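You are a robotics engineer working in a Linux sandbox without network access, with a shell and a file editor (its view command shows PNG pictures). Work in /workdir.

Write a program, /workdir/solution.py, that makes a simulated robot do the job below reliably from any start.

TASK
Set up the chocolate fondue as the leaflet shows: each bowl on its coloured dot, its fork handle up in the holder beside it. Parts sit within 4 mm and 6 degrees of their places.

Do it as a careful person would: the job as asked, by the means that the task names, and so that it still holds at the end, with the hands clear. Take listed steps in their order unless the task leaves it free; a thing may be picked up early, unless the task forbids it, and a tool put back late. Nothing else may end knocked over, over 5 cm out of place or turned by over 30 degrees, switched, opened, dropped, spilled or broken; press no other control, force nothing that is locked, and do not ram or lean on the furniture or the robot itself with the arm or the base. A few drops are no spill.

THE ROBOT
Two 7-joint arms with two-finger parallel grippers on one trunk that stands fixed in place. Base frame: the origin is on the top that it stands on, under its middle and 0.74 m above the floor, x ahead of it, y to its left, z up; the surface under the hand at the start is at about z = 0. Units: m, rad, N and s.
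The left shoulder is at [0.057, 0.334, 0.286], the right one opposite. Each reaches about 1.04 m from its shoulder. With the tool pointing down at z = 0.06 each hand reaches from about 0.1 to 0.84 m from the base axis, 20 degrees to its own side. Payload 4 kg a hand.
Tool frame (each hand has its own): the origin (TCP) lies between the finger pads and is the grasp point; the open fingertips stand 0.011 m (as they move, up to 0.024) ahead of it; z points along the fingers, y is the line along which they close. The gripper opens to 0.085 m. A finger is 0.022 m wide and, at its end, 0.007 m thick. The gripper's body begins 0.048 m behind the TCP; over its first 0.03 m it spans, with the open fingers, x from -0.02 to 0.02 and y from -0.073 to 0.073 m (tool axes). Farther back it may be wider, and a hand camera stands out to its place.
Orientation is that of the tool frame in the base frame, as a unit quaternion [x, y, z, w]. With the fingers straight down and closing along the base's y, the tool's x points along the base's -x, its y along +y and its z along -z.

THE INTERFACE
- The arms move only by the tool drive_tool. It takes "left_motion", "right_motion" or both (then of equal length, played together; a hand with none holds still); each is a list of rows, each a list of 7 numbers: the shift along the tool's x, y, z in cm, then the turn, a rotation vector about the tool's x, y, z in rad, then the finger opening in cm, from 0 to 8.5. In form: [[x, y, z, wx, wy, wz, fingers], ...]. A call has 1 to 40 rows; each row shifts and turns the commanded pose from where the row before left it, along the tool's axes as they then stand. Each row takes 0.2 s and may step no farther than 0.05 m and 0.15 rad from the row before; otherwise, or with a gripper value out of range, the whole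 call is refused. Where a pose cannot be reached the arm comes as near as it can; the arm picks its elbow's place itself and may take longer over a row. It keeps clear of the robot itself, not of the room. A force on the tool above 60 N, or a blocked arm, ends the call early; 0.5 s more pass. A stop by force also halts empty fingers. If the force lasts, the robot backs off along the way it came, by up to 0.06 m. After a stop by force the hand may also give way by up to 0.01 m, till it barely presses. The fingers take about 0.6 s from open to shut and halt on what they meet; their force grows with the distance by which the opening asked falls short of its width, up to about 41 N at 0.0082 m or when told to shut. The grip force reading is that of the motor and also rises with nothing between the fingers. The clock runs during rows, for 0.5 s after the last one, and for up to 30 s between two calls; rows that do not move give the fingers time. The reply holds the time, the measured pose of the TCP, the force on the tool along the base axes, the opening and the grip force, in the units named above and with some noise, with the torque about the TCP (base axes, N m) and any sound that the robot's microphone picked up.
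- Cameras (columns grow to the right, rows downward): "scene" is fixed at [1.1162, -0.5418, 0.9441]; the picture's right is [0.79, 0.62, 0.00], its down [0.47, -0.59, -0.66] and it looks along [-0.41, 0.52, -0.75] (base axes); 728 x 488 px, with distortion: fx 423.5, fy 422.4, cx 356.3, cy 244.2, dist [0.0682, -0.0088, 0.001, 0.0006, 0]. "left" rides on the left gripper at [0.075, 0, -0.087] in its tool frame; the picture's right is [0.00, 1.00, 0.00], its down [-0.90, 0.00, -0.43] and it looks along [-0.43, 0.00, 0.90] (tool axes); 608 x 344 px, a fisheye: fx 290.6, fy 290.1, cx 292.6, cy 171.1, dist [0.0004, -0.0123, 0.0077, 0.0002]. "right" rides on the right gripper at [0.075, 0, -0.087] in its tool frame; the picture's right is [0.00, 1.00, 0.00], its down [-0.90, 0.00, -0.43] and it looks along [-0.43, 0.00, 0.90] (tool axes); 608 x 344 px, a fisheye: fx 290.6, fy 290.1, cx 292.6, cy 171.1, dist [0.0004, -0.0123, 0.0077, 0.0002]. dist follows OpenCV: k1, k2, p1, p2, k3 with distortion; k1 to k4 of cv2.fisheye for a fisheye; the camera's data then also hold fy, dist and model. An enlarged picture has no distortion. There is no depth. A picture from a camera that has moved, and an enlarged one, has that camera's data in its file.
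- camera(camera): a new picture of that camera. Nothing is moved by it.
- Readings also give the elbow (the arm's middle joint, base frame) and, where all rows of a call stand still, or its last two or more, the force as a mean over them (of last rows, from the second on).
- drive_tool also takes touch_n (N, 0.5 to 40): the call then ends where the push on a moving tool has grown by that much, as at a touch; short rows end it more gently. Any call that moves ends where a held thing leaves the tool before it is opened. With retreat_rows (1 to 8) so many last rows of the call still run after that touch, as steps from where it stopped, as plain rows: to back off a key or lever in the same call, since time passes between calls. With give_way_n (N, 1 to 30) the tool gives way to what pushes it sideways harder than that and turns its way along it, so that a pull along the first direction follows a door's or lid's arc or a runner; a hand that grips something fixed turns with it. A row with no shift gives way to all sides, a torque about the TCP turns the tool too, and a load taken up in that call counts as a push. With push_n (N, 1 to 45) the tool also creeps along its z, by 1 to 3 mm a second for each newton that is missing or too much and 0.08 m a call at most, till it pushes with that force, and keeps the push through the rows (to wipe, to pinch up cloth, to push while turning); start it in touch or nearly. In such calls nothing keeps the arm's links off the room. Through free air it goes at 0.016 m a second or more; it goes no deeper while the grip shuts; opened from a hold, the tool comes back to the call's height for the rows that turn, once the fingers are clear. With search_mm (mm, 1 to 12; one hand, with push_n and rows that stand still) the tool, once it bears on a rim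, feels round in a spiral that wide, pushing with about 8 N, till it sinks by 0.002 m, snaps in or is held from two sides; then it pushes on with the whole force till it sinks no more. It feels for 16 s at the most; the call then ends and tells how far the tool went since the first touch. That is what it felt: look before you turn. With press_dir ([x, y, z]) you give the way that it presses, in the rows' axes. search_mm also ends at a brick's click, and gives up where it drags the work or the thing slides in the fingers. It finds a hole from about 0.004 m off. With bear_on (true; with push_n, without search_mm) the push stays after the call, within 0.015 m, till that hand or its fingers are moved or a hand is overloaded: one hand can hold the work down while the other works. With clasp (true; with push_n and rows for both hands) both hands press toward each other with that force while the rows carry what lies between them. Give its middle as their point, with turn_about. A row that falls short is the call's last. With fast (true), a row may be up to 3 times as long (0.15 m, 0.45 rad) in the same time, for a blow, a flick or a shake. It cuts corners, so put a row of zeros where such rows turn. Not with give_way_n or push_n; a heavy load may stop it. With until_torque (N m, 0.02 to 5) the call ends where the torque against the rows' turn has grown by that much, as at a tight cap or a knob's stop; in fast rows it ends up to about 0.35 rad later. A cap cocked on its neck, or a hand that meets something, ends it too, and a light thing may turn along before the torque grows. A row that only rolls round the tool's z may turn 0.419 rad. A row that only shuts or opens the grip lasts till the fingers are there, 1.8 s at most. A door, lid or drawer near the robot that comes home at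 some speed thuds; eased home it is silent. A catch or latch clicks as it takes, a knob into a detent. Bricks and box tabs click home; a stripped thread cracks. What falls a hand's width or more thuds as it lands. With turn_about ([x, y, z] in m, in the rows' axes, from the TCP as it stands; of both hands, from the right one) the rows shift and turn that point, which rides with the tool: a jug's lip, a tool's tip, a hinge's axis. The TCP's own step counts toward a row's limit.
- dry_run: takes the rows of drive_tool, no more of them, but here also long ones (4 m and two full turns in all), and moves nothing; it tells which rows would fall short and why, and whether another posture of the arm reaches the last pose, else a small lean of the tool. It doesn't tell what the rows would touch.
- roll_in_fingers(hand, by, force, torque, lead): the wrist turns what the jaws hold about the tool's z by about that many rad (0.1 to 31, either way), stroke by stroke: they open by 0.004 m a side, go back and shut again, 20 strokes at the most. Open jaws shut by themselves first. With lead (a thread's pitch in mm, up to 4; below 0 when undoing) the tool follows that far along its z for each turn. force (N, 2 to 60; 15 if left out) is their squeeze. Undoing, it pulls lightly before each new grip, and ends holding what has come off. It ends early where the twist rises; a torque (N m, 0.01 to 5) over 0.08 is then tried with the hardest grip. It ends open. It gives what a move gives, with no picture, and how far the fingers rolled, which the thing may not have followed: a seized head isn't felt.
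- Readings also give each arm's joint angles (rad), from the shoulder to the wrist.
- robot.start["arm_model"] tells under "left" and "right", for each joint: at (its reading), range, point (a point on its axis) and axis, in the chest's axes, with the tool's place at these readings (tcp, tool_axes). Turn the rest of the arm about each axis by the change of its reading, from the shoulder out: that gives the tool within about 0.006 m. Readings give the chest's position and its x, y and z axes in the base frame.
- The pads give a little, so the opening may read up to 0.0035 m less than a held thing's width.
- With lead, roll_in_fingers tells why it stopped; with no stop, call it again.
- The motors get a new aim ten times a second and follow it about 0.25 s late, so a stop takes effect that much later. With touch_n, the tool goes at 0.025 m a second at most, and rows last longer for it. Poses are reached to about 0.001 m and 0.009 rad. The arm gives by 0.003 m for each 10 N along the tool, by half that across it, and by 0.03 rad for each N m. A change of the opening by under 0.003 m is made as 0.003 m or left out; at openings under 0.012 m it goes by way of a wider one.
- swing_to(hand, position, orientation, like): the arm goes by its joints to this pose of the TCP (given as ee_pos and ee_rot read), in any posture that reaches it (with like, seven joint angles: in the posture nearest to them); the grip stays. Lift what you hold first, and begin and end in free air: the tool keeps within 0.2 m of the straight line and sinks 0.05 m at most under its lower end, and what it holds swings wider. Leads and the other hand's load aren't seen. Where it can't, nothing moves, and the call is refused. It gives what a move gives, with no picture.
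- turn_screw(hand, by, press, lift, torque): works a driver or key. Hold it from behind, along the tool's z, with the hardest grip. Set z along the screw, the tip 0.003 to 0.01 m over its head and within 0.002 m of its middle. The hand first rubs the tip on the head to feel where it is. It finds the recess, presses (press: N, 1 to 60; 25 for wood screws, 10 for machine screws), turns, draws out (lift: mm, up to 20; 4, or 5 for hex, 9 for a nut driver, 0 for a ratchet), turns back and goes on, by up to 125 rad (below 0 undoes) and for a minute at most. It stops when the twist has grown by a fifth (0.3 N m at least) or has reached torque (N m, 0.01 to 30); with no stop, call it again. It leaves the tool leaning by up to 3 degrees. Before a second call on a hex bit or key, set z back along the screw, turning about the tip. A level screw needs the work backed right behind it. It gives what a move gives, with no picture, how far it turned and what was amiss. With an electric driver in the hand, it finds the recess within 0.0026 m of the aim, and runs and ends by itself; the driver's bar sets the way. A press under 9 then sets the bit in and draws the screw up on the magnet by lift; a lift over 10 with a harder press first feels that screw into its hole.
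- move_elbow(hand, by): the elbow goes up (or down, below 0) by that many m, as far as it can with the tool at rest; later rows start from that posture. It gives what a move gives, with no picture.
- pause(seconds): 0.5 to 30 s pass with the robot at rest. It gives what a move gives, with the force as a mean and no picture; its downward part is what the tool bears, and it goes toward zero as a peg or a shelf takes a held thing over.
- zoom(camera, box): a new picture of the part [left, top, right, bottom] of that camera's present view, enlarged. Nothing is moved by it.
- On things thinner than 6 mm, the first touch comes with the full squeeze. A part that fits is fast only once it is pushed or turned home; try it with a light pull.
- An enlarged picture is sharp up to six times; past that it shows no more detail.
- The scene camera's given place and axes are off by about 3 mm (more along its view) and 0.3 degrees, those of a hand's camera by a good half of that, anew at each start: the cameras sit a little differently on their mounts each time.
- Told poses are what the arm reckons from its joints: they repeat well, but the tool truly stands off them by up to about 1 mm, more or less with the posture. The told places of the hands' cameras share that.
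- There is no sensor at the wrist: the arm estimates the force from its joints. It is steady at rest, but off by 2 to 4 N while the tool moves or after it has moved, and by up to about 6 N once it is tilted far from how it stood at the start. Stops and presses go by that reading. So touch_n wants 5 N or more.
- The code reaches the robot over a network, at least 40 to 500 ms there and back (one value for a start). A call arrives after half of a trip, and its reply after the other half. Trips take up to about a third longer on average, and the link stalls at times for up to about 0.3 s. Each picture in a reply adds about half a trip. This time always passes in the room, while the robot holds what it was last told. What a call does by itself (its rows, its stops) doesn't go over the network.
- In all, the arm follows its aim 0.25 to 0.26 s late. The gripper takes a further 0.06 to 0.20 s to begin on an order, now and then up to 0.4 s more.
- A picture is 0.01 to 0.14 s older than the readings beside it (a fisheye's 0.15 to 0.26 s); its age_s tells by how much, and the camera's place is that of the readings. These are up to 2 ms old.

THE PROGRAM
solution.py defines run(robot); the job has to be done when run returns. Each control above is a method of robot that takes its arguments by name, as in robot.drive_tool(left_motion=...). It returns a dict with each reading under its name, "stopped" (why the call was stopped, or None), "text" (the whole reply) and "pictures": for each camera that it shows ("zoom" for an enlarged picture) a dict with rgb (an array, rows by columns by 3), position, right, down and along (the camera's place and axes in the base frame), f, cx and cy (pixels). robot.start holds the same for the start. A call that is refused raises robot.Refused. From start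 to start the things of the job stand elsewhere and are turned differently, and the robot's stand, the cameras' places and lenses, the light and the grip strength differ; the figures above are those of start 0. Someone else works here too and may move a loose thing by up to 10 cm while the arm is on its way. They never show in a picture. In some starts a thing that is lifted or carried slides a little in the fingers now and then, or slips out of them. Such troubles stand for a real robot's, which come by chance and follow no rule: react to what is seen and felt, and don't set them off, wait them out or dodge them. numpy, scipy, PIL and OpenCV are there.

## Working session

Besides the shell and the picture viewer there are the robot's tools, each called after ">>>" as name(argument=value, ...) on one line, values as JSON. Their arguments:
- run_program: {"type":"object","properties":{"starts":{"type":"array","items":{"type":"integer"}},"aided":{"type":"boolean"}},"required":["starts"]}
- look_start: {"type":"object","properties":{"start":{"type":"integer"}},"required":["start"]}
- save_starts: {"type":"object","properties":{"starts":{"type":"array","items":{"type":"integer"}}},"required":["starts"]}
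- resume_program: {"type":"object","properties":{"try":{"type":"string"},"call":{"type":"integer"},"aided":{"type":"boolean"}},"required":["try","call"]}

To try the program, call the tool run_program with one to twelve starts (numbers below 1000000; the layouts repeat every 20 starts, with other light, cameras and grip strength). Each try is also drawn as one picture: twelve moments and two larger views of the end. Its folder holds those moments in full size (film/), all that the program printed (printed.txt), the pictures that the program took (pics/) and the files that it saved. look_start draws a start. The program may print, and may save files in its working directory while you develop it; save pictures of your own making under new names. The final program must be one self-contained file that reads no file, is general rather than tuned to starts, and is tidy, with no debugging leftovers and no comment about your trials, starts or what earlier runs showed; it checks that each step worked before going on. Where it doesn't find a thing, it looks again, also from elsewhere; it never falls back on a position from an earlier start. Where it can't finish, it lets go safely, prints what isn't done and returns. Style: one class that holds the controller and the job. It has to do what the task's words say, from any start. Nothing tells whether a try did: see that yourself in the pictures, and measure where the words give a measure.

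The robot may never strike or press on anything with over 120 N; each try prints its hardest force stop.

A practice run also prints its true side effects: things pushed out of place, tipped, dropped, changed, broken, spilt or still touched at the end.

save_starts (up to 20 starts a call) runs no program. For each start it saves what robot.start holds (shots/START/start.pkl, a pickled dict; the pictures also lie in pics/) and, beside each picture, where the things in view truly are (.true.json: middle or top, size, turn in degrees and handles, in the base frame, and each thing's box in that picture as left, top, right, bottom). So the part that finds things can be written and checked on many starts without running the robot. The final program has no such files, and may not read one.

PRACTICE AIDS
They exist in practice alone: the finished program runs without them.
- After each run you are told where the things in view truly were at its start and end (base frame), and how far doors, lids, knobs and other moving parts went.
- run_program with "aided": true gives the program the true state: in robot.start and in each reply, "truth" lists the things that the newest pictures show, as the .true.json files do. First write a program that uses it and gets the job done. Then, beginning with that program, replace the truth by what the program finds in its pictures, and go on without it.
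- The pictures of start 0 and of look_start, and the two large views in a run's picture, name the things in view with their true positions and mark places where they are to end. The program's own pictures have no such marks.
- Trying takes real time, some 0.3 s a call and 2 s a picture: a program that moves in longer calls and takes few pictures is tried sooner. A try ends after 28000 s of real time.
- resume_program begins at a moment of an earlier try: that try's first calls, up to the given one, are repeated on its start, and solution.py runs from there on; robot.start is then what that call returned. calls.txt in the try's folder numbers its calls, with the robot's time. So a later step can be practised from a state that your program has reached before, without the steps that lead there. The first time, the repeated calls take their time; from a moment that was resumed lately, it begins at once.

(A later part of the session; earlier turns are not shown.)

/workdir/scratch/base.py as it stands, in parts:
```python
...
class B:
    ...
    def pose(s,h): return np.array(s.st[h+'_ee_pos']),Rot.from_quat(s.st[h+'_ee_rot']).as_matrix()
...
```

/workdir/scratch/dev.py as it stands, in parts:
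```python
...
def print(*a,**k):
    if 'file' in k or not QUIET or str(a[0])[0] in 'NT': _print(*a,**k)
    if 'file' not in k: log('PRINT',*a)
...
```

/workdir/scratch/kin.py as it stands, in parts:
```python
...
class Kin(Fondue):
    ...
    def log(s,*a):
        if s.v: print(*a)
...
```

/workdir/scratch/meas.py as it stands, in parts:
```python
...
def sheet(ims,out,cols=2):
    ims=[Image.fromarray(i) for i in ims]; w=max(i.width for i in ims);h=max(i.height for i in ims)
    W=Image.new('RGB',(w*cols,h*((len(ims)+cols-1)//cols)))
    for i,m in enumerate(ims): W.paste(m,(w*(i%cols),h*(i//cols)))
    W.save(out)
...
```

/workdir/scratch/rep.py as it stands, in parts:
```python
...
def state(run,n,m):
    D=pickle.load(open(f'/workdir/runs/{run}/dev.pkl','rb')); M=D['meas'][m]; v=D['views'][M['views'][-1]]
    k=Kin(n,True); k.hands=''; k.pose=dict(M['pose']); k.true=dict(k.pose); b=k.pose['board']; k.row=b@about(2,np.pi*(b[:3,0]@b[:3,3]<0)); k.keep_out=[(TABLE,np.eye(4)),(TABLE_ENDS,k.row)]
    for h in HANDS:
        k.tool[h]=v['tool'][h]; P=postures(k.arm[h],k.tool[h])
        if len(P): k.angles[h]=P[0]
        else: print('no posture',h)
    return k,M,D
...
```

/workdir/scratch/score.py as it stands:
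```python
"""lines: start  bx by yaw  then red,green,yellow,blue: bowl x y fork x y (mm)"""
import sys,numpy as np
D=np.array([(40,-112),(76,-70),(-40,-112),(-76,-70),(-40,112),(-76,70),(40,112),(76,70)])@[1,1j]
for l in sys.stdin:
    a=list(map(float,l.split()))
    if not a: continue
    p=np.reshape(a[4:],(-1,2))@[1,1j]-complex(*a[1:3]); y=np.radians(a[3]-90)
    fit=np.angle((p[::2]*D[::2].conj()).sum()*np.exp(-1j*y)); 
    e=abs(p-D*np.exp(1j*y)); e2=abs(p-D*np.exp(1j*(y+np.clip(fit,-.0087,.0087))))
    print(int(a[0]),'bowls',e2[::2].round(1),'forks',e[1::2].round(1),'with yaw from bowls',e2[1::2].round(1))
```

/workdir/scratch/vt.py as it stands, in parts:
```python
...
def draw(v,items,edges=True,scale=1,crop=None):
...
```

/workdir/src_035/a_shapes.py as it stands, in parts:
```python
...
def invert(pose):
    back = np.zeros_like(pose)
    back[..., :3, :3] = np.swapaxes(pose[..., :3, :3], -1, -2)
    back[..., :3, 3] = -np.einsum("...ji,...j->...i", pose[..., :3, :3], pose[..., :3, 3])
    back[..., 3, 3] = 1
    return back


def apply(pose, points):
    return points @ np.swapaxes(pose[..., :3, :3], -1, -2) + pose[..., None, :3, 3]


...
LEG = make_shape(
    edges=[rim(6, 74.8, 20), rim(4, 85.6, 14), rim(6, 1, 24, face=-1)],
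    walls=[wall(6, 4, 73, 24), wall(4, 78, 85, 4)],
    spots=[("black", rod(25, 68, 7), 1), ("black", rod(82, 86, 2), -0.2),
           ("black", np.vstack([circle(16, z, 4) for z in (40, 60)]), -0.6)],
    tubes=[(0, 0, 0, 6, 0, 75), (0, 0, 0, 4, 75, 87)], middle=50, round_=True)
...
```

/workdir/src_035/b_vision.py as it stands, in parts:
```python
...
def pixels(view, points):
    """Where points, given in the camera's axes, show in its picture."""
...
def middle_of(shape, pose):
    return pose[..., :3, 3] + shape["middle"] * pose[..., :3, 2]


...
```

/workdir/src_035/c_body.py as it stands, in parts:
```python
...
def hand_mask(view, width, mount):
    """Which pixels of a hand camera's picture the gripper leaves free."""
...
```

>>> run_program(starts=[400,401,402,404,405,406,407,409,412,414])

```text
start 400: the program ran to its end; ended at 1245 s after 561 calls; force stops 0; side effects: none; picture: runs/035_start400/film.png
truly, at the start (base frame, m): fondue board middle [0.55, -0.007, 0.032], turned 94.0 degrees; black leg middle [0.75, -0.308, 0.049], turned 92.0 degrees; black leg middle [0.749, -0.261, 0.049], turned 92.0 degrees; black leg middle [0.747, -0.214, 0.049], turned 92.0 degrees; pink tealight middle [0.614, -0.4, 0.013], turned 92.0 degrees; pot ring middle [0.635, -0.272, 0.01], turned 92.0 degrees; fondue pot middle [0.721, -0.397, 0.036], turned 92.0 degrees; red dip bowl middle [0.742, 0.414, 0.023], turned 81.0 degrees; red fondue fork middle [0.65, 0.285, 0.023], turned 82.0 degrees; green dip bowl middle [0.689, 0.358, 0.023], turned 81.0 degrees; green fondue fork middle [0.641, 0.225, 0.023], turned 82.0 degrees; yellow dip bowl middle [0.65, 0.429, 0.023], turned 81.0 degrees; yellow fondue fork middle [0.655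, 0.314, 0.023], turned 82.0 degrees; blue dip bowl middle [0.597, 0.372, 0.023], turned 81.0 degrees; blue fondue fork middle [0.645, 0.255, 0.023], turned 82.0 degrees; fondue set leaflet middle [0.297, -0.069, 0.133], turned 93.0 degrees
truly, at the end (base frame, m): fondue board middle [0.55, -0.007, 0.032], turned 94.0 degrees; black leg middle [0.495, -0.011, 0.062], turned 100.0 degrees; black leg middle [0.581, -0.053, 0.062], turned 102.0 degrees; black leg middle [0.574, 0.043, 0.062], turned 83.0 degrees; pink tealight middle [0.551, -0.008, 0.026], turned 81.0 degrees; pot ring middle [0.542, -0.008, 0.098], turned 95.0 degrees; fondue pot middle [0.549, -0.008, 0.105], turned 126.0 degrees; red dip bowl middle [0.599, -0.115, 0.036], turned 56.0 degrees; red fondue fork middle [0.631, -0.074, 0.104], turned -13.0 degrees; green dip bowl middle [0.519, -0.122, 0.036], turned 85.0 degrees; green fondue fork middle [0.48, -0.081, 0.104], turned -1.0 degrees; yellow dip bowl middle [0.502, 0.102, 0.036], turned 71.0 degrees; yellow fondue fork middle [0.471, 0.054, 0.104], turned -35.0 degrees; blue dip bowl middle [0.581, 0.108, 0.036], turned 131.0 degrees; blue fondue fork middle [0.62, 0.071, 0.104], turned 0.0 degrees; toy boat middle [0.5, -0.55, 0.018], turned 160.0 degrees
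green fork: the green fork doesn't stand in its place
green fork: the green fork doesn't stand in its place
blue fork: the blue fork doesn't stand in its place
yellow fork: the yellow fork doesn't stand in its place
yellow fork: the yellow fork doesn't stand in its place
yellow fork: the yellow fork doesn't stand in its place
yellow fork: the yellow fork doesn't stand in its place
yellow fork: the yellow fork doesn't stand in its place
yellow fork: the yellow fork doesn't stand in its place
The fondue is set up.

start 401: the program ran to its end; ended at 966 s after 421 calls; force stops 0; side effects: none; picture: runs/035_start401/film.png
truly, at the start (base frame, m): fondue board middle [0.48, -0.01, 0.032], turned 90.0 degrees; black leg middle [0.655, -0.308, 0.049], turned 92.0 degrees; black leg middle [0.654, -0.261, 0.049], turned 92.0 degrees; black leg middle [0.653, -0.214, 0.049], turned 92.0 degrees; pink tealight middle [0.536, -0.4, 0.013], turned 50.0 degrees; pot ring middle [0.533, -0.261, 0.01], turned -168.0 degrees; fondue pot middle [0.625, -0.397, 0.036], turned 92.0 degrees; red dip bowl middle [0.635, 0.431, 0.023], turned 88.0 degrees; red fondue fork middle [0.559, 0.292, 0.023], turned 88.0 degrees; green dip bowl middle [0.589, 0.369, 0.023], turned 88.0 degrees; green fondue fork middle [0.556, 0.232, 0.023], turned 88.0 degrees; yellow dip bowl middle [0.542, 0.435, 0.023], turned 88.0 degrees; yellow fondue fork middle [0.56, 0.322, 0.023], turned 88.0 degrees; blue dip bowl middle [0.497, 0.373, 0.023], turned 88.0 degrees; blue fondue fork middle [0.558, 0.262, 0.023], turned 88.0 degrees; fondue set leaflet middle [0.204, -0.058, 0.133], turned 90.0 degrees
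truly, at the end (base frame, m): fondue board middle [0.548, 0.012, 0.032], turned 90.0 degrees; black leg middle [0.493, 0.012, 0.062], turned 93.0 degrees; black leg middle [0.576, -0.035, 0.062], turned 92.0 degrees; black leg middle [0.576, 0.061, 0.062], turned 92.0 degrees; pink tealight middle [0.549, 0.012, 0.026], turned 50.0 degrees; pot ring middle [0.552, 0.005, 0.098], turned -150.0 degrees; fondue pot middle [0.548, 0.01, 0.105], turned 94.0 degrees; red dip bowl middle [0.59, -0.1, 0.036], turned 88.0 degrees; red fondue fork middle [0.624, -0.06, 0.104], turned -12.0 degrees; green dip bowl middle [0.51, -0.1, 0.036], turned 88.0 degrees; green fondue fork middle [0.472, -0.06, 0.104], turned -25.0 degrees; yellow dip bowl middle [0.508, 0.123, 0.036], turned 58.0 degrees; yellow fondue fork middle [0.47, 0.08, 0.104], turned -32.0 degrees; blue dip bowl middle [0.588, 0.125, 0.036], turned 88.0 degrees; blue fondue fork middle [0.624, 0.081, 0.104], turned -10.0 degrees; toy boat middle [0.4, -0.55, 0.018], turned 160.0 degrees
getting ready: the board is not where it was
The fondue is set up.

start 402: the program ran to its end; ended at 955 s after 455 calls; force stops 0; side effects: none; picture: runs/035_start402/film.png
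truly, at the start (base frame, m): fondue board middle [0.505, 0.036, 0.032], turned 88.0 degrees; black leg middle [0.668, -0.265, 0.049], turned 87.0 degrees; black leg middle [0.67, -0.218, 0.049], turned 87.0 degrees; black leg middle [0.673, -0.171, 0.049], turned 87.0 degrees; pink tealight middle [0.523, -0.345, 0.013], turned 87.0 degrees; pot ring middle [0.556, -0.219, 0.01], turned 87.0 degrees; fondue pot middle [0.63, -0.351, 0.036], turned 87.0 degrees; red dip bowl middle [0.643, 0.459, 0.023], turned 93.0 degrees; red fondue fork middle [0.58, 0.313, 0.023], turned 93.0 degrees; green dip bowl middle [0.603, 0.393, 0.023], turned 93.0 degrees; green fondue fork middle [0.583, 0.253, 0.023], turned 93.0 degrees; yellow dip bowl middle [0.55, 0.454, 0.023], turned 93.0 degrees; yellow fondue fork middle [0.578, 0.343, 0.023], turned 93.0 degrees; blue dip bowl middle [0.511, 0.388, 0.023], turned 93.0 degrees; blue fondue fork middle [0.581, 0.283, 0.023], turned 93.0 degrees; fondue set leaflet middle [0.261, 0.028, 0.133], turned 84.0 degrees
truly, at the end (base frame, m): fondue board middle [0.505, 0.036, 0.032], turned 88.0 degrees; black leg middle [0.531, -0.013, 0.062], turned 84.0 degrees; black leg middle [0.534, 0.083, 0.062], turned 101.0 degrees; black leg middle [0.449, 0.038, 0.062], turned 84.0 degrees; pink tealight middle [0.505, 0.036, 0.026], turned 101.0 degrees; pot ring middle [0.497, 0.036, 0.098], turned 88.0 degrees; fondue pot middle [0.505, 0.034, 0.105], turned 88.0 degrees; red dip bowl middle [0.541, -0.077, 0.036], turned 166.0 degrees; red fondue fork middle [0.577, -0.039, 0.104], turned -28.0 degrees; green dip bowl middle [0.462, -0.074, 0.036], turned 91.0 degrees; green fondue fork middle [0.428, -0.029, 0.104], turned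 -28.0 degrees; yellow dip bowl middle [0.469, 0.15, 0.036], turned 46.0 degrees; yellow fondue fork middle [0.433, 0.11, 0.104], turned -45.0 degrees; blue dip bowl middle [0.548, 0.147, 0.036], turned 75.0 degrees; blue fondue fork middle [0.583, 0.101, 0.104], turned -13.0 degrees; toy boat middle [0.45, -0.5, 0.018], turned 160.0 degrees
green fork: the green fork doesn't stand in its place
yellow fork: the yellow fork doesn't stand in its place
yellow fork: the yellow fork doesn't stand in its place
yellow fork: the yellow fork doesn't stand in its place
The fondue is set up.

start 404: the program ran to its end; ended at 926 s after 423 calls; force stops 0; side effects: none; picture: runs/035_start404/film.png
truly, at the start (base frame, m): fondue board middle [0.5, 0.045, 0.032], turned 85.0 degrees; black leg middle [0.692, -0.268, 0.049], turned 94.0 degrees; black leg middle [0.689, -0.221, 0.049], turned 94.0 degrees; black leg middle [0.686, -0.174, 0.049], turned 94.0 degrees; pink tealight middle [0.558, -0.364, 0.013], turned 94.0 degrees; pot ring middle [0.549, -0.222, 0.01], turned 27.0 degrees; fondue pot middle [0.664, -0.358, 0.036], turned 94.0 degrees; red dip bowl middle [0.672, 0.47, 0.023], turned 96.0 degrees; red fondue fork middle [0.616, 0.321, 0.023], turned 96.0 degrees; green dip bowl middle [0.636, 0.402, 0.023], turned 96.0 degrees; green fondue fork middle [0.622, 0.262, 0.023], turned 96.0 degrees; yellow dip bowl middle [0.579, 0.461, 0.023], turned 96.0 degrees; yellow fondue fork middle [0.613, 0.351, 0.023], turned 96.0 degrees; blue dip bowl middle [0.543, 0.393, 0.023], turned 96.0 degrees; blue fondue fork middle [0.619, 0.292, 0.023], turned 96.0 degrees; fondue set leaflet middle [0.254, -0.052, 0.133], turned 87.0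 degrees
truly, at the end (base frame, m): fondue board middle [0.5, 0.045, 0.032], turned 85.0 degrees; black leg middle [0.445, 0.049, 0.062], turned 103.0 degrees; black leg middle [0.524, -0.005, 0.062], turned 90.0 degrees; black leg middle [0.532, 0.09, 0.062], turned 96.0 degrees; pink tealight middle [0.5, 0.044, 0.026], turned 88.0 degrees; pot ring middle [0.493, 0.045, 0.098], turned 85.0 degrees; fondue pot middle [0.501, 0.045, 0.105], turned 120.0 degrees; red dip bowl middle [0.531, -0.071, 0.036], turned 161.0 degrees; red fondue fork middle [0.569, -0.034, 0.104], turned -30.0 degrees; green dip bowl middle [0.452, -0.064, 0.036], turned 91.0 degrees; green fondue fork middle [0.419, -0.022, 0.104], turned -10.0 degrees; yellow dip bowl middle [0.47, 0.159, 0.036], turned 46.0 degrees; yellow fondue fork middle [0.429, 0.118, 0.104], turned -16.0 degrees; blue dip bowl middle [0.549, 0.153, 0.036], turned 76.0 degrees; blue fondue fork middle [0.581, 0.105, 0.104], turned 0.0 degrees; toy boat middle [0.45, -0.5, 0.018], turned 160.0 degrees
The fondue is set up.

start 405: the program ran to its end; ended at 805 s after 387 calls; force stops 0; side effects: none; picture: runs/035_start405/film.png
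truly, at the start (base frame, m): fondue board middle [0.469, -0.003, 0.032], turned 86.0 degrees; black leg middle [0.617, -0.311, 0.049], turned 87.0 degrees; black leg middle [0.62, -0.264, 0.049], turned 87.0 degrees; black leg middle [0.623, -0.217, 0.049], turned 87.0 degrees; pink tealight middle [0.488, -0.383, 0.013], turned -113.0 degrees; pot ring middle [0.497, -0.256, 0.01], turned -114.0 degrees; fondue pot middle [0.579, -0.397, 0.036], turned 87.0 degrees; red dip bowl middle [0.633, 0.434, 0.023], turned 87.0 degrees; red fondue fork middle [0.556, 0.295, 0.023], turned 88.0 degrees; green dip bowl middle [0.587, 0.372, 0.023], turned 87.0 degrees; green fondue fork middle [0.553, 0.235, 0.023], turned 88.0 degrees; yellow dip bowl middle [0.54, 0.438, 0.023], turned 87.0 degrees; yellow fondue fork middle [0.557, 0.325, 0.023], turned 88.0 degrees; blue dip bowl middle [0.494, 0.377, 0.023], turned 87.0 degrees; blue fondue fork middle [0.554, 0.265, 0.023], turned 88.0 degrees; pot tray middle [0.538, -0.318, 0.013], turned 87.0 degrees
truly, at the end (base frame, m): fondue board middle [0.469, -0.003, 0.032], turned 86.0 degrees; black leg middle [0.414, 0.001, 0.062], turned 99.0 degrees; black leg middle [0.5, 0.043, 0.062], turned 78.0 degrees; black leg middle [0.494, -0.053, 0.062], turned 83.0 degrees; pink tealight middle [0.47, -0.003, 0.026], turned -117.0 degrees; pot ring middle [0.472, -0.01, 0.098], turned -154.0 degrees; fondue pot middle [0.469, -0.005, 0.105], turned 86.0 degrees; red dip bowl middle [0.502, -0.118, 0.036], turned 114.0 degrees; red fondue fork middle [0.539, -0.08, 0.104], turned -24.0 degrees; green dip bowl middle [0.422, -0.112, 0.036], turned 83.0 degrees; green fondue fork middle [0.388, -0.07, 0.104], turned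 -25.0 degrees; yellow dip bowl middle [0.437, 0.111, 0.036], turned 53.0 degrees; yellow fondue fork middle [0.396, 0.07, 0.104], turned -50.0 degrees; blue dip bowl middle [0.516, 0.106, 0.036], turned 83.0 degrees; blue fondue fork middle [0.549, 0.06, 0.104], turned -29.0 degrees; toy boat middle [0.4, -0.55, 0.018], turned 160.0 degrees
The fondue is set up.

start 406: the program ran to its end; ended at 900 s after 418 calls; force stops 0; side effects: none; picture: runs/035_start406/film.png
truly, at the start (base frame, m): fondue board middle [0.456, -0.003, 0.032], turned 86.0 degrees; black leg middle [0.574, -0.305, 0.049], turned 101.0 degrees; black leg middle [0.565, -0.259, 0.049], turned 101.0 degrees; black leg middle [0.555, -0.213, 0.049], turned 101.0 degrees; pink tealight middle [0.467, -0.407, 0.013], turned 121.0 degrees; pot ring middle [0.455, -0.289, 0.01], turned 101.0 degrees; fondue pot middle [0.559, -0.398, 0.036], turned 101.0 degrees; red dip bowl middle [0.609, 0.427, 0.023], turned 95.0 degrees; red fondue fork middle [0.552, 0.279, 0.023], turned 96.0 degrees; green dip bowl middle [0.572, 0.359, 0.023], turned 95.0 degrees; green fondue fork middle [0.558, 0.219, 0.023], turned 96.0 degrees; yellow dip bowl middle [0.516, 0.418, 0.023], turned 95.0 degrees; yellow fondue fork middle [0.55, 0.308, 0.023], turned 96.0 degrees; blue dip bowl middle [0.48, 0.35, 0.023], turned 95.0 degrees; blue fondue fork middle [0.555, 0.249, 0.023], turned 96.0 degrees; pot tray middle [0.5, -0.333, 0.013], turned 101.0 degrees
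truly, at the end (base frame, m): fondue board middle [0.456, -0.003, 0.032], turned 86.0 degrees; black leg middle [0.401, 0.002, 0.062], turned 96.0 degrees; black leg middle [0.48, -0.052, 0.062], turned 96.0 degrees; black leg middle [0.487, 0.044, 0.062], turned 97.0 degrees; pink tealight middle [0.456, -0.003, 0.026], turned 115.0 degrees; pot ring middle [0.448, -0.002, 0.098], turned 86.0 degrees; fondue pot middle [0.456, -0.004, 0.105], turned 115.0 degrees; red dip bowl middle [0.487, -0.117, 0.036], turned 165.0 degrees; red fondue fork middle [0.525, -0.08, 0.104], turned -28.0 degrees; green dip bowl middle [0.408, -0.111, 0.036], turned 91.0 degrees; green fondue fork middle [0.374, -0.068, 0.104], turned -28.0 degrees; yellow dip bowl middle [0.425, 0.112, 0.036], turned 43.0 degrees; yellow fondue fork middle [0.384, 0.072, 0.104], turned -45.0 degrees; blue dip bowl middle [0.504, 0.106, 0.036], turned 75.0 degrees; blue fondue fork middle [0.536, 0.059, 0.104], turned -24.0 degrees; toy boat middle [0.4, -0.55, 0.018], turned 160.0 degrees
The fondue is set up.

start 407: the program ran to its end; ended at 1110 s after 480 calls; force stops 0; side effects: none; picture: runs/035_start407/film.png
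truly, at the start (base frame, m): fondue board middle [0.529, 0.039, 0.032], turned 92.0 degrees; black leg middle [0.644, -0.271, 0.049], turned 103.0 degrees; black leg middle [0.634, -0.225, 0.049], turned 103.0 degrees; black leg middle [0.624, -0.179, 0.049], turned 103.0 degrees; pink tealight middle [0.506, -0.359, 0.013], turned -5.0 degrees; pot ring middle [0.525, -0.257, 0.01], turned 103.0 degrees; fondue pot middle [0.631, -0.364, 0.036], turned 103.0 degrees; red dip bowl middle [0.658, 0.464, 0.023], turned 81.0 degrees; red fondue fork middle [0.566, 0.335, 0.023], turned 81.0 degrees; green dip bowl middle [0.606, 0.408, 0.023], turned 81.0 degrees; green fondue fork middle [0.556, 0.276, 0.023], turned 81.0 degrees; yellow dip bowl middle [0.567, 0.479, 0.023], turned 81.0 degrees; yellow fondue fork middle [0.571, 0.365, 0.023], turned 81.0 degrees; blue dip bowl middle [0.514, 0.423, 0.023], turned 81.0 degrees; blue fondue fork middle [0.561, 0.305, 0.023], turned 81.0 degrees; fondue set leaflet middle [0.258, 0.063, 0.133], turned 83.0 degrees
truly, at the end (base frame, m): fondue board middle [0.529, 0.039, 0.032], turned 92.0 degrees; black leg middle [0.558, -0.008, 0.062], turned 105.0 degrees; black leg middle [0.474, 0.037, 0.062], turned 104.0 degrees; black leg middle [0.555, 0.088, 0.062], turned 104.0 degrees; pink tealight middle [0.53, 0.039, 0.026], turned 11.0 degrees; pot ring middle [0.522, 0.039, 0.098], turned 92.0 degrees; fondue pot middle [0.529, 0.038, 0.105], turned 119.0 degrees; red dip bowl middle [0.573, -0.072, 0.036], turned 129.0 degrees; red fondue fork middle [0.608, -0.026, 0.104], turned -20.0 degrees; green dip bowl middle [0.492, -0.074, 0.036], turned 81.0 degrees; green fondue fork middle [0.455, -0.037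, 0.104], turned -7.0 degrees; yellow dip bowl middle [0.486, 0.15, 0.036], turned 52.0 degrees; yellow fondue fork middle [0.449, 0.104, 0.104], turned -44.0 degrees; blue dip bowl middle [0.565, 0.153, 0.036], turned 81.0 degrees; blue fondue fork middle [0.604, 0.114, 0.104], turned -24.0 degrees; toy boat middle [0.45, -0.5, 0.018], turned 160.0 degrees
tealight: the tealight doesn't stand in its place
red fork: the red fork doesn't stand in its place
green fork: the green fork doesn't stand in its place
blue fork: the blue fork doesn't stand in its place
The fondue is set up.

start 409: the program ran to its end; ended at 1009 s after 459 calls; force stops 0; side effects: none; picture: runs/035_start409/film.png
truly, at the start (base frame, m): fondue board middle [0.578, -0.001, 0.032], turned 92.0 degrees; black leg middle [0.735, -0.302, 0.049], turned 95.0 degrees; black leg middle [0.731, -0.255, 0.049], turned 95.0 degrees; black leg middle [0.727, -0.208, 0.049], turned 95.0 degrees; pink tealight middle [0.621, -0.41, 0.013], turned -96.0 degrees; pot ring middle [0.618, -0.272, 0.01], turned 95.0 degrees; fondue pot middle [0.71, -0.392, 0.036], turned 95.0 degrees; red dip bowl middle [0.673, 0.423, 0.023], turned 87.0 degrees; red fondue fork middle [0.595, 0.285, 0.023], turned 87.0 degrees; green dip bowl middle [0.626, 0.362, 0.023], turned 87.0 degrees; green fondue fork middle [0.591, 0.225, 0.023], turned 87.0 degrees; yellow dip bowl middle [0.58, 0.429, 0.023], turned 87.0 degrees; yellow fondue fork middle [0.596, 0.315, 0.023], turned 87.0 degrees; blue dip bowl middle [0.534, 0.367, 0.023], turned 87.0 degrees; blue fondue fork middle [0.593, 0.255, 0.023], turned 87.0 degrees; fondue set leaflet middle [0.3, -0.098, 0.133], turned 88.0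 degrees
truly, at the end (base frame, m): fondue board middle [0.578, -0.001, 0.032], turned 92.0 degrees; black leg middle [0.522, -0.003, 0.062], turned 127.0 degrees; black leg middle [0.604, 0.049, 0.062], turned 97.0 degrees; black leg middle [0.607, -0.048, 0.062], turned 98.0 degrees; pink tealight middle [0.578, -0.001, 0.026], turned -93.0 degrees; pot ring middle [0.57, -0.001, 0.098], turned 92.0 degrees; fondue pot middle [0.578, 0.0, 0.105], turned 113.0 degrees; red dip bowl middle [0.623, -0.111, 0.036], turned 14.0 degrees; red fondue fork middle [0.656, -0.07, 0.104], turned -8.0 degrees; green dip bowl middle [0.543, -0.114, 0.036], turned 88.0 degrees; green fondue fork middle [0.505, -0.076, 0.104], turned -6.0 degrees; yellow dip bowl middle [0.534, 0.109, 0.036], turned 164.0 degrees; yellow fondue fork middle [0.497, 0.064, 0.104], turned -38.0 degrees; blue dip bowl middle [0.615, 0.113, 0.036], turned -15.0 degrees; blue fondue fork middle [0.651, 0.069, 0.104], turned -2.0 degrees; toy boat middle [0.5, -0.55, 0.018], turned 160.0 degrees
green fork: the green fork doesn't stand in its place
blue fork: the blue fork doesn't stand in its place
blue fork: the blue fork doesn't stand in its place
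yellow fork: the yellow fork doesn't stand in its place
yellow fork: the yellow fork doesn't stand in its place
The fondue is set up.

start 412: the program ran to its end; ended at 1062 s after 464 calls; force stops 0; side effects: none; picture: runs/035_start412/film.png
truly, at the start (base frame, m): fondue board middle [0.48, -0.01, 0.032], turned 90.0 degrees; black leg middle [0.639, -0.302, 0.049], turned 89.0 degrees; black leg middle [0.64, -0.255, 0.049], turned 89.0 degrees; black leg middle [0.641, -0.208, 0.049], turned 89.0 degrees; pink tealight middle [0.475, -0.356, 0.013], turned -41.0 degrees; pot ring middle [0.526, -0.26, 0.01], turned 89.0 degrees; fondue pot middle [0.604, -0.389, 0.036], turned 89.0 degrees; red dip bowl middle [0.571, 0.428, 0.023], turned 89.0 degrees; red fondue fork middle [0.497, 0.288, 0.023], turned 89.0 degrees; green dip bowl middle [0.526, 0.365, 0.023], turned 89.0 degrees; green fondue fork middle [0.495, 0.228, 0.023], turned 89.0 degrees; yellow dip bowl middle [0.478, 0.431, 0.023], turned 89.0 degrees; yellow fondue fork middle [0.498, 0.318, 0.023], turned 89.0 degrees; blue dip bowl middle [0.433, 0.368, 0.023], turned 89.0 degrees; blue fondue fork middle [0.496, 0.258, 0.023], turned 89.0 degrees; fondue set leaflet middle [0.197, -0.016, 0.133], turned 100.0 degrees
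truly, at the end (base frame, m): fondue board middle [0.48, -0.01, 0.032], turned 90.0 degrees; black leg middle [0.425, -0.01, 0.062], turned 89.0 degrees; black leg middle [0.508, 0.038, 0.062], turned 88.0 degrees; black leg middle [0.508, -0.058, 0.062], turned 89.0 degrees; pink tealight middle [0.48, -0.01, 0.026], turned -41.0 degrees; pot ring middle [0.473, -0.01, 0.098], turned 90.0 degrees; fondue pot middle [0.479, -0.01, 0.105], turned 105.0 degrees; red dip bowl middle [0.521, -0.122, 0.036], turned 14.0 degrees; red fondue fork middle [0.555, -0.082, 0.104], turned -23.0 degrees; green dip bowl middle [0.44, -0.121, 0.036], turned 81.0 degrees; green fondue fork middle [0.404, -0.077, 0.104], turned -6.0 degrees; yellow dip bowl middle [0.44, 0.102, 0.036], turned 59.0 degrees; yellow fondue fork middle [0.402, 0.058, 0.104], turned -46.0 degrees; blue dip bowl middle [0.52, 0.102, 0.036], turned 74.0 degrees; blue fondue fork middle [0.554, 0.058, 0.104], turned -43.0 degrees; fork tray middle [0.5, 0.339, 0.012], turned 89.0 degrees
green fork: the green fork doesn't stand in its place
blue fork: the blue fork doesn't stand in its place
blue fork: the blue fork doesn't stand in its place
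The fondue is set up.

start 414: the program ran to its end; ended at 937 s after 459 calls; force stops 0; side effects: none; picture: runs/035_start414/film.png
truly, at the start (base frame, m): fondue board middle [0.4, 0.033, 0.032], turned 90.0 degrees; black leg middle [0.575, -0.269, 0.049], turned 87.0 degrees; black leg middle [0.578, -0.222, 0.049], turned 87.0 degrees; black leg middle [0.58, -0.175, 0.049], turned 87.0 degrees; pink tealight middle [0.418, -0.359, 0.013], turned 51.0 degrees; pot ring middle [0.464, -0.223, 0.01], turned 87.0 degrees; fondue pot middle [0.538, -0.355, 0.036], turned 87.0 degrees; red dip bowl middle [0.581, 0.454, 0.023], turned 83.0 degrees; red fondue fork middle [0.493, 0.322, 0.023], turned 83.0 degrees; green dip bowl middle [0.53, 0.396, 0.023], turned 83.0 degrees; green fondue fork middle [0.486, 0.263, 0.023], turned 83.0 degrees; yellow dip bowl middle [0.489, 0.466, 0.023], turned 83.0 degrees; yellow fondue fork middle [0.497, 0.352, 0.023], turned 83.0 degrees; blue dip bowl middle [0.438, 0.408, 0.023], turned 83.0 degrees; blue fondue fork middle [0.489, 0.292, 0.023], turned 83.0 degrees; fork tray middle [0.502, 0.372, 0.012], turned 83.0 degrees
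truly, at the end (base frame, m): fondue board middle [0.4, 0.033, 0.032], turned 90.0 degrees; black leg middle [0.428, -0.014, 0.062], turned 86.0 degrees; black leg middle [0.428, 0.082, 0.062], turned 86.0 degrees; black leg middle [0.345, 0.033, 0.062], turned 86.0 degrees; pink tealight middle [0.4, 0.033, 0.026], turned 49.0 degrees; pot ring middle [0.393, 0.033, 0.098], turned 90.0 degrees; fondue pot middle [0.4, 0.031, 0.105], turned 89.0 degrees; red dip bowl middle [0.441, -0.079, 0.036], turned 141.0 degrees; red fondue fork middle [0.476, -0.038, 0.104], turned -24.0 degrees; green dip bowl middle [0.361, -0.079, 0.036], turned 83.0 degrees; green fondue fork middle [0.324, -0.039, 0.104], turned -26.0 degrees; yellow dip bowl middle [0.359, 0.144, 0.036], turned 53.0 degrees; yellow fondue fork middle [0.321, 0.1, 0.104], turned -45.0 degrees; blue dip bowl middle [0.439, 0.146, 0.036], turned 69.0 degrees; blue fondue fork middle [0.476, 0.107, 0.104], turned -10.0 degrees; toy boat middle [0.35, -0.5, 0.018], turned 160.0 degrees
red fork: the red fork doesn't stand in its place
red fork: the red fork doesn't stand in its place
blue fork: the blue fork doesn't stand in its place
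The fondue is set up.
```

```bash
cd /workdir && cp solution.py scratch/solution_035.py && python3 scratch/score.py <<'E'
400 550 -7 94 599 -115 631 -74 519 -122 480 -81 502 102 471 54 581 108 620 71
401 548 12 90 590 -100 624 -60 510 -100 472 -60 508 123 470 80 588 125 624 81
402 505 36 88 541 -77 577 -39 462 -74 428 -29 469 150 433 110 548 147 583 101
404 500 45 85 531 -71 569 -34 452 -64 419 -22 470 159 429 118 549 153 581 105
405 469 -3 86 502 -118 539 -80 422 -112 388 -70 437 111 396 70 516 106 549 60
406 456 -3 86 487 -117 525 -80 408 -111 374 -68 425 112 384 72 504 106 536 59
407 529 39 92 573 -72 608 -26 492 -74 455 -37 486 150 449 104 565 153 604 114
409 578 -1 92 623 -111 656 -70 543 -114 505 -76 534 109 497 64 615 113 651 69
412 480 -10 90 521 -122 555 -82 440 -121 404 -77 440 102 402 58 520 102 554 58
414 400 33 90 441 -79 476 -38 361 -79 324 -39 359 144 321 100 439 146 476 107
E
```

```text
400 bowls [0.6 0.2 0.8 0.2] forks [2.5 1.5 3.9 3. ] with yaw from bowls [3.2 1.8 3.6 2.3]
401 bowls [1.1 1.1 1.2 1.2] forks [2.  2.  2.8 1. ] with yaw from bowls [2.7 1.5 1.9 1.8]
402 bowls [0.5 0.9 0.9 0.7] forks [2.8 2.7 2.1 2.3] with yaw from bowls [3.1 2.8 2.4 2.5]
404 bowls [1.2 1.1 1.2 0.4] forks [2.7 4.  3.6 3.2] with yaw from bowls [3.3 3.4 3.  3.7]
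405 bowls [0.7 0.3 0.7 0.3] forks [2.1 2.5 3.  1.7] with yaw from bowls [2.5 2.2 2.5 1.9]
406 bowls [0.8 0.7 0.5 0.5] forks [2.7 1.4 1.1 2.6] with yaw from bowls [2.  1.3 1.6 2.3]
407 bowls [0.6 0.5 0.6 0.9] forks [2.4 3.4 2.8 2.8] with yaw from bowls [2.7 3.7 3.2 2.9]
409 bowls [0.8 0.8 0.5 1.5] forks [1.7 2.4 3.5 2.7] with yaw from bowls [2.1 2.1 3.1 2.9]
412 bowls [0.9 1.1 0.2 0.2] forks [2.2 3.  2.8 2.8] with yaw from bowls [2.4 3.1 2.7 2.8]
414 bowls [0.4 0.3 0.6 0.7] forks [1.  2.  4.2 4. ] with yaw from bowls [1.8 1.5 3.3 3.4]
Run 026 (19,6,18 aided): 3/3 fine, forks truly 1.6-3.4 mm (my measure ~0.5 mm higher). Tries may run in parallel (3 in 15 min).
Run 027 unaided: 100,122,144,165 OK; 23 and 28 (layouts 3, 8: whole table turned -45 deg, pot tray close to the robot) FAILED ("no room to grip" tealight/ring, leg 2 missed socket).
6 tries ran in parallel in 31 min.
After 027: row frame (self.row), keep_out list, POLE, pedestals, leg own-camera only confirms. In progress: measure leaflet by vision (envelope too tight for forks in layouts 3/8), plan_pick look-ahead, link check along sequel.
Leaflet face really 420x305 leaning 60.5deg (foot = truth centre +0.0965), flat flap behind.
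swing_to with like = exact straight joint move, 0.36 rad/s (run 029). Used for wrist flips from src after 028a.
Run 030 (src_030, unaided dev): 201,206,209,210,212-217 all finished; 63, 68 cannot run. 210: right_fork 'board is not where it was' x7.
```

View /workdir/runs/035_start400/film.png

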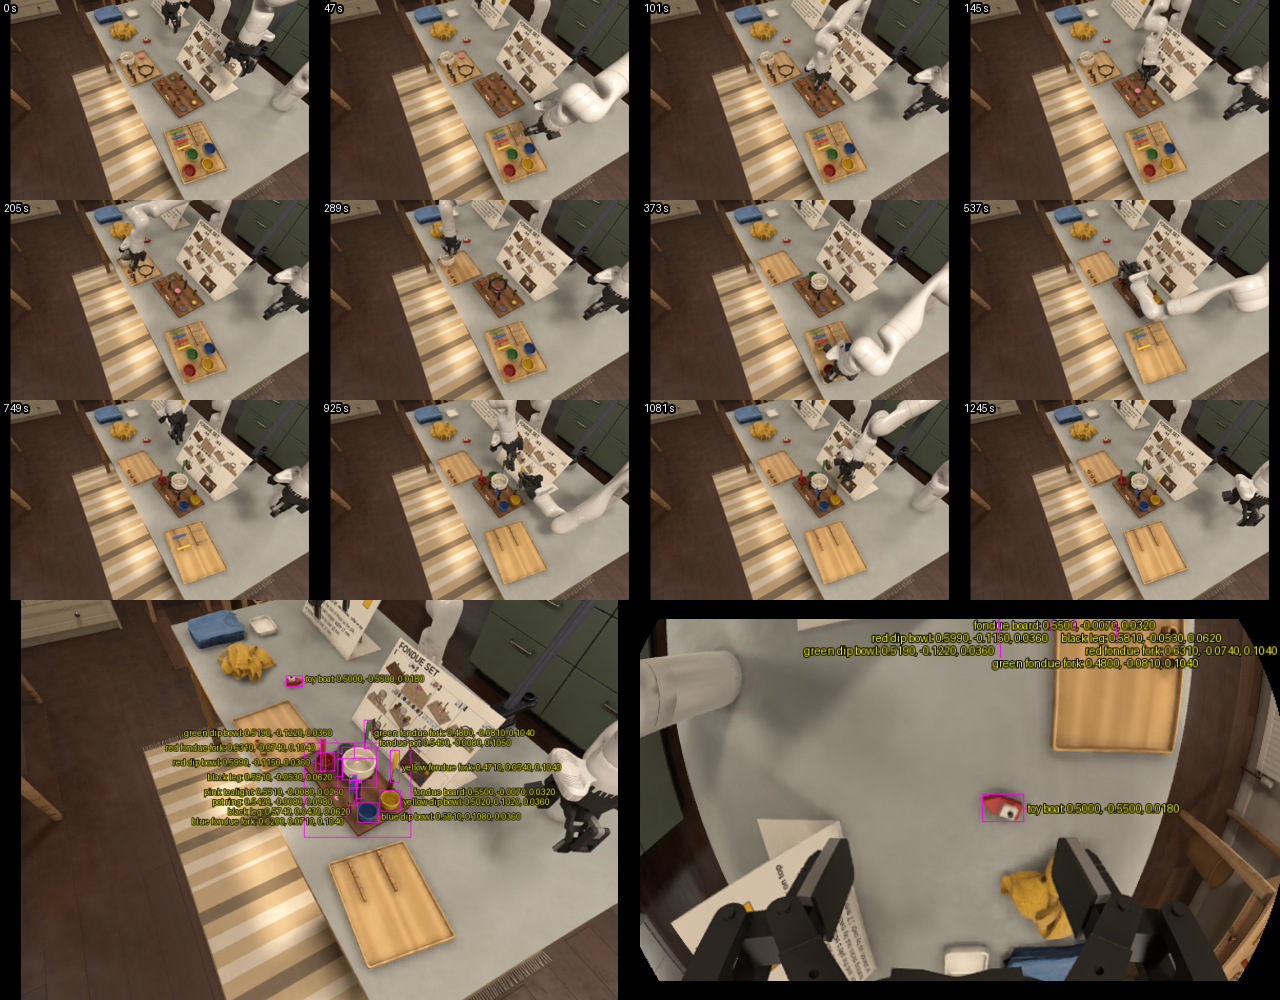

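```bash
cd /workdir
cd scratch && cat > nr.py <<'E'
from rep import *
import re
from vt import draw, sheet
def noroom(run,n):
    out=[]; last={}; seen=set()
    for l in open(f'/workdir/runs/{run}/log.txt'):
        m=re.search(r' m(\d+) ',l)
        if m: mi=int(m[1])
        if m and last.get('want'): out.append((last.pop('want'),mi)); 
        m=re.search(r'no room to grip the (.*)',l)
        if m and m[1] not in seen: seen.add(m[1]); last['want']=m[1]
    return [(run,n,a,b) for a,b in out]
def get(c):
    run,n,name,mi=c; k,M,D=state(run,n,mi); v=dict(D['views'][D['meas'][mi-1]['views'][0]]); v['rgb']=cv2.imdecode(v['rgb'],1); v['maps']={}; v['free']=hand_mask(v,v['width'],v['mount'])
    P=k.pose[name]; u=np.clip(pixels(v,apply(invert(v['pose']),middle_of(LEG,P)[None]))[0],[101,101],[505,242])
    return dict(c=c,pose=k.pose,im=draw(v,[(LEG,P)],False,2,(u[0]-100,u[1]-100,u[0]+100,u[1]+100))[:399,:399])
if __name__=='__main__':
    cs=sum([noroom(f'034_start{n}',n) for n in (12,28,10,13,5)],[]); G=[get(c) for c in cs]
    pickle.dump(G,open('nr.pkl','wb')); sheet([g['im'] for g in G],'a.png',4)
    for g in G: print(g['c'],'leaflet' in g['pose'],np.round(g['pose'][g['c'][2]][:3,2:].T,3).tolist())
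E
OMP_NUM_THREADS=1 python3 nr.py
```

```text
('034_start12', 12, 'leg 1', 186) True [[-0.999, 0.033, -0.024], [0.473, 0.202, 0.005]]
('034_start12', 12, 'leg 2', 749) True [[-0.803, 0.596, -0.005], [0.43, -0.094, 0.006]]
('034_start28', 28, 'leg 1', 147) True [[-0.709, 0.705, 0.011], [0.326, -0.064, 0.002]]
('034_start28', 28, 'leg 2', 591) True [[-0.713, 0.702, -0.003], [0.326, -0.065, 0.005]]
('034_start10', 10, 'leg 3', 1446) True [[-1.0, -0.022, 0.014], [0.458, -0.162, 0.003]]
('034_start13', 13, 'leg 3', 359) True [[0.948, -0.317, 0.006], [0.632, 0.032, 0.024]]
('034_start5', 5, 'leg 2', 300) True [[-0.878, 0.478, -0.005], [0.529, -0.095, 0.023]]
```

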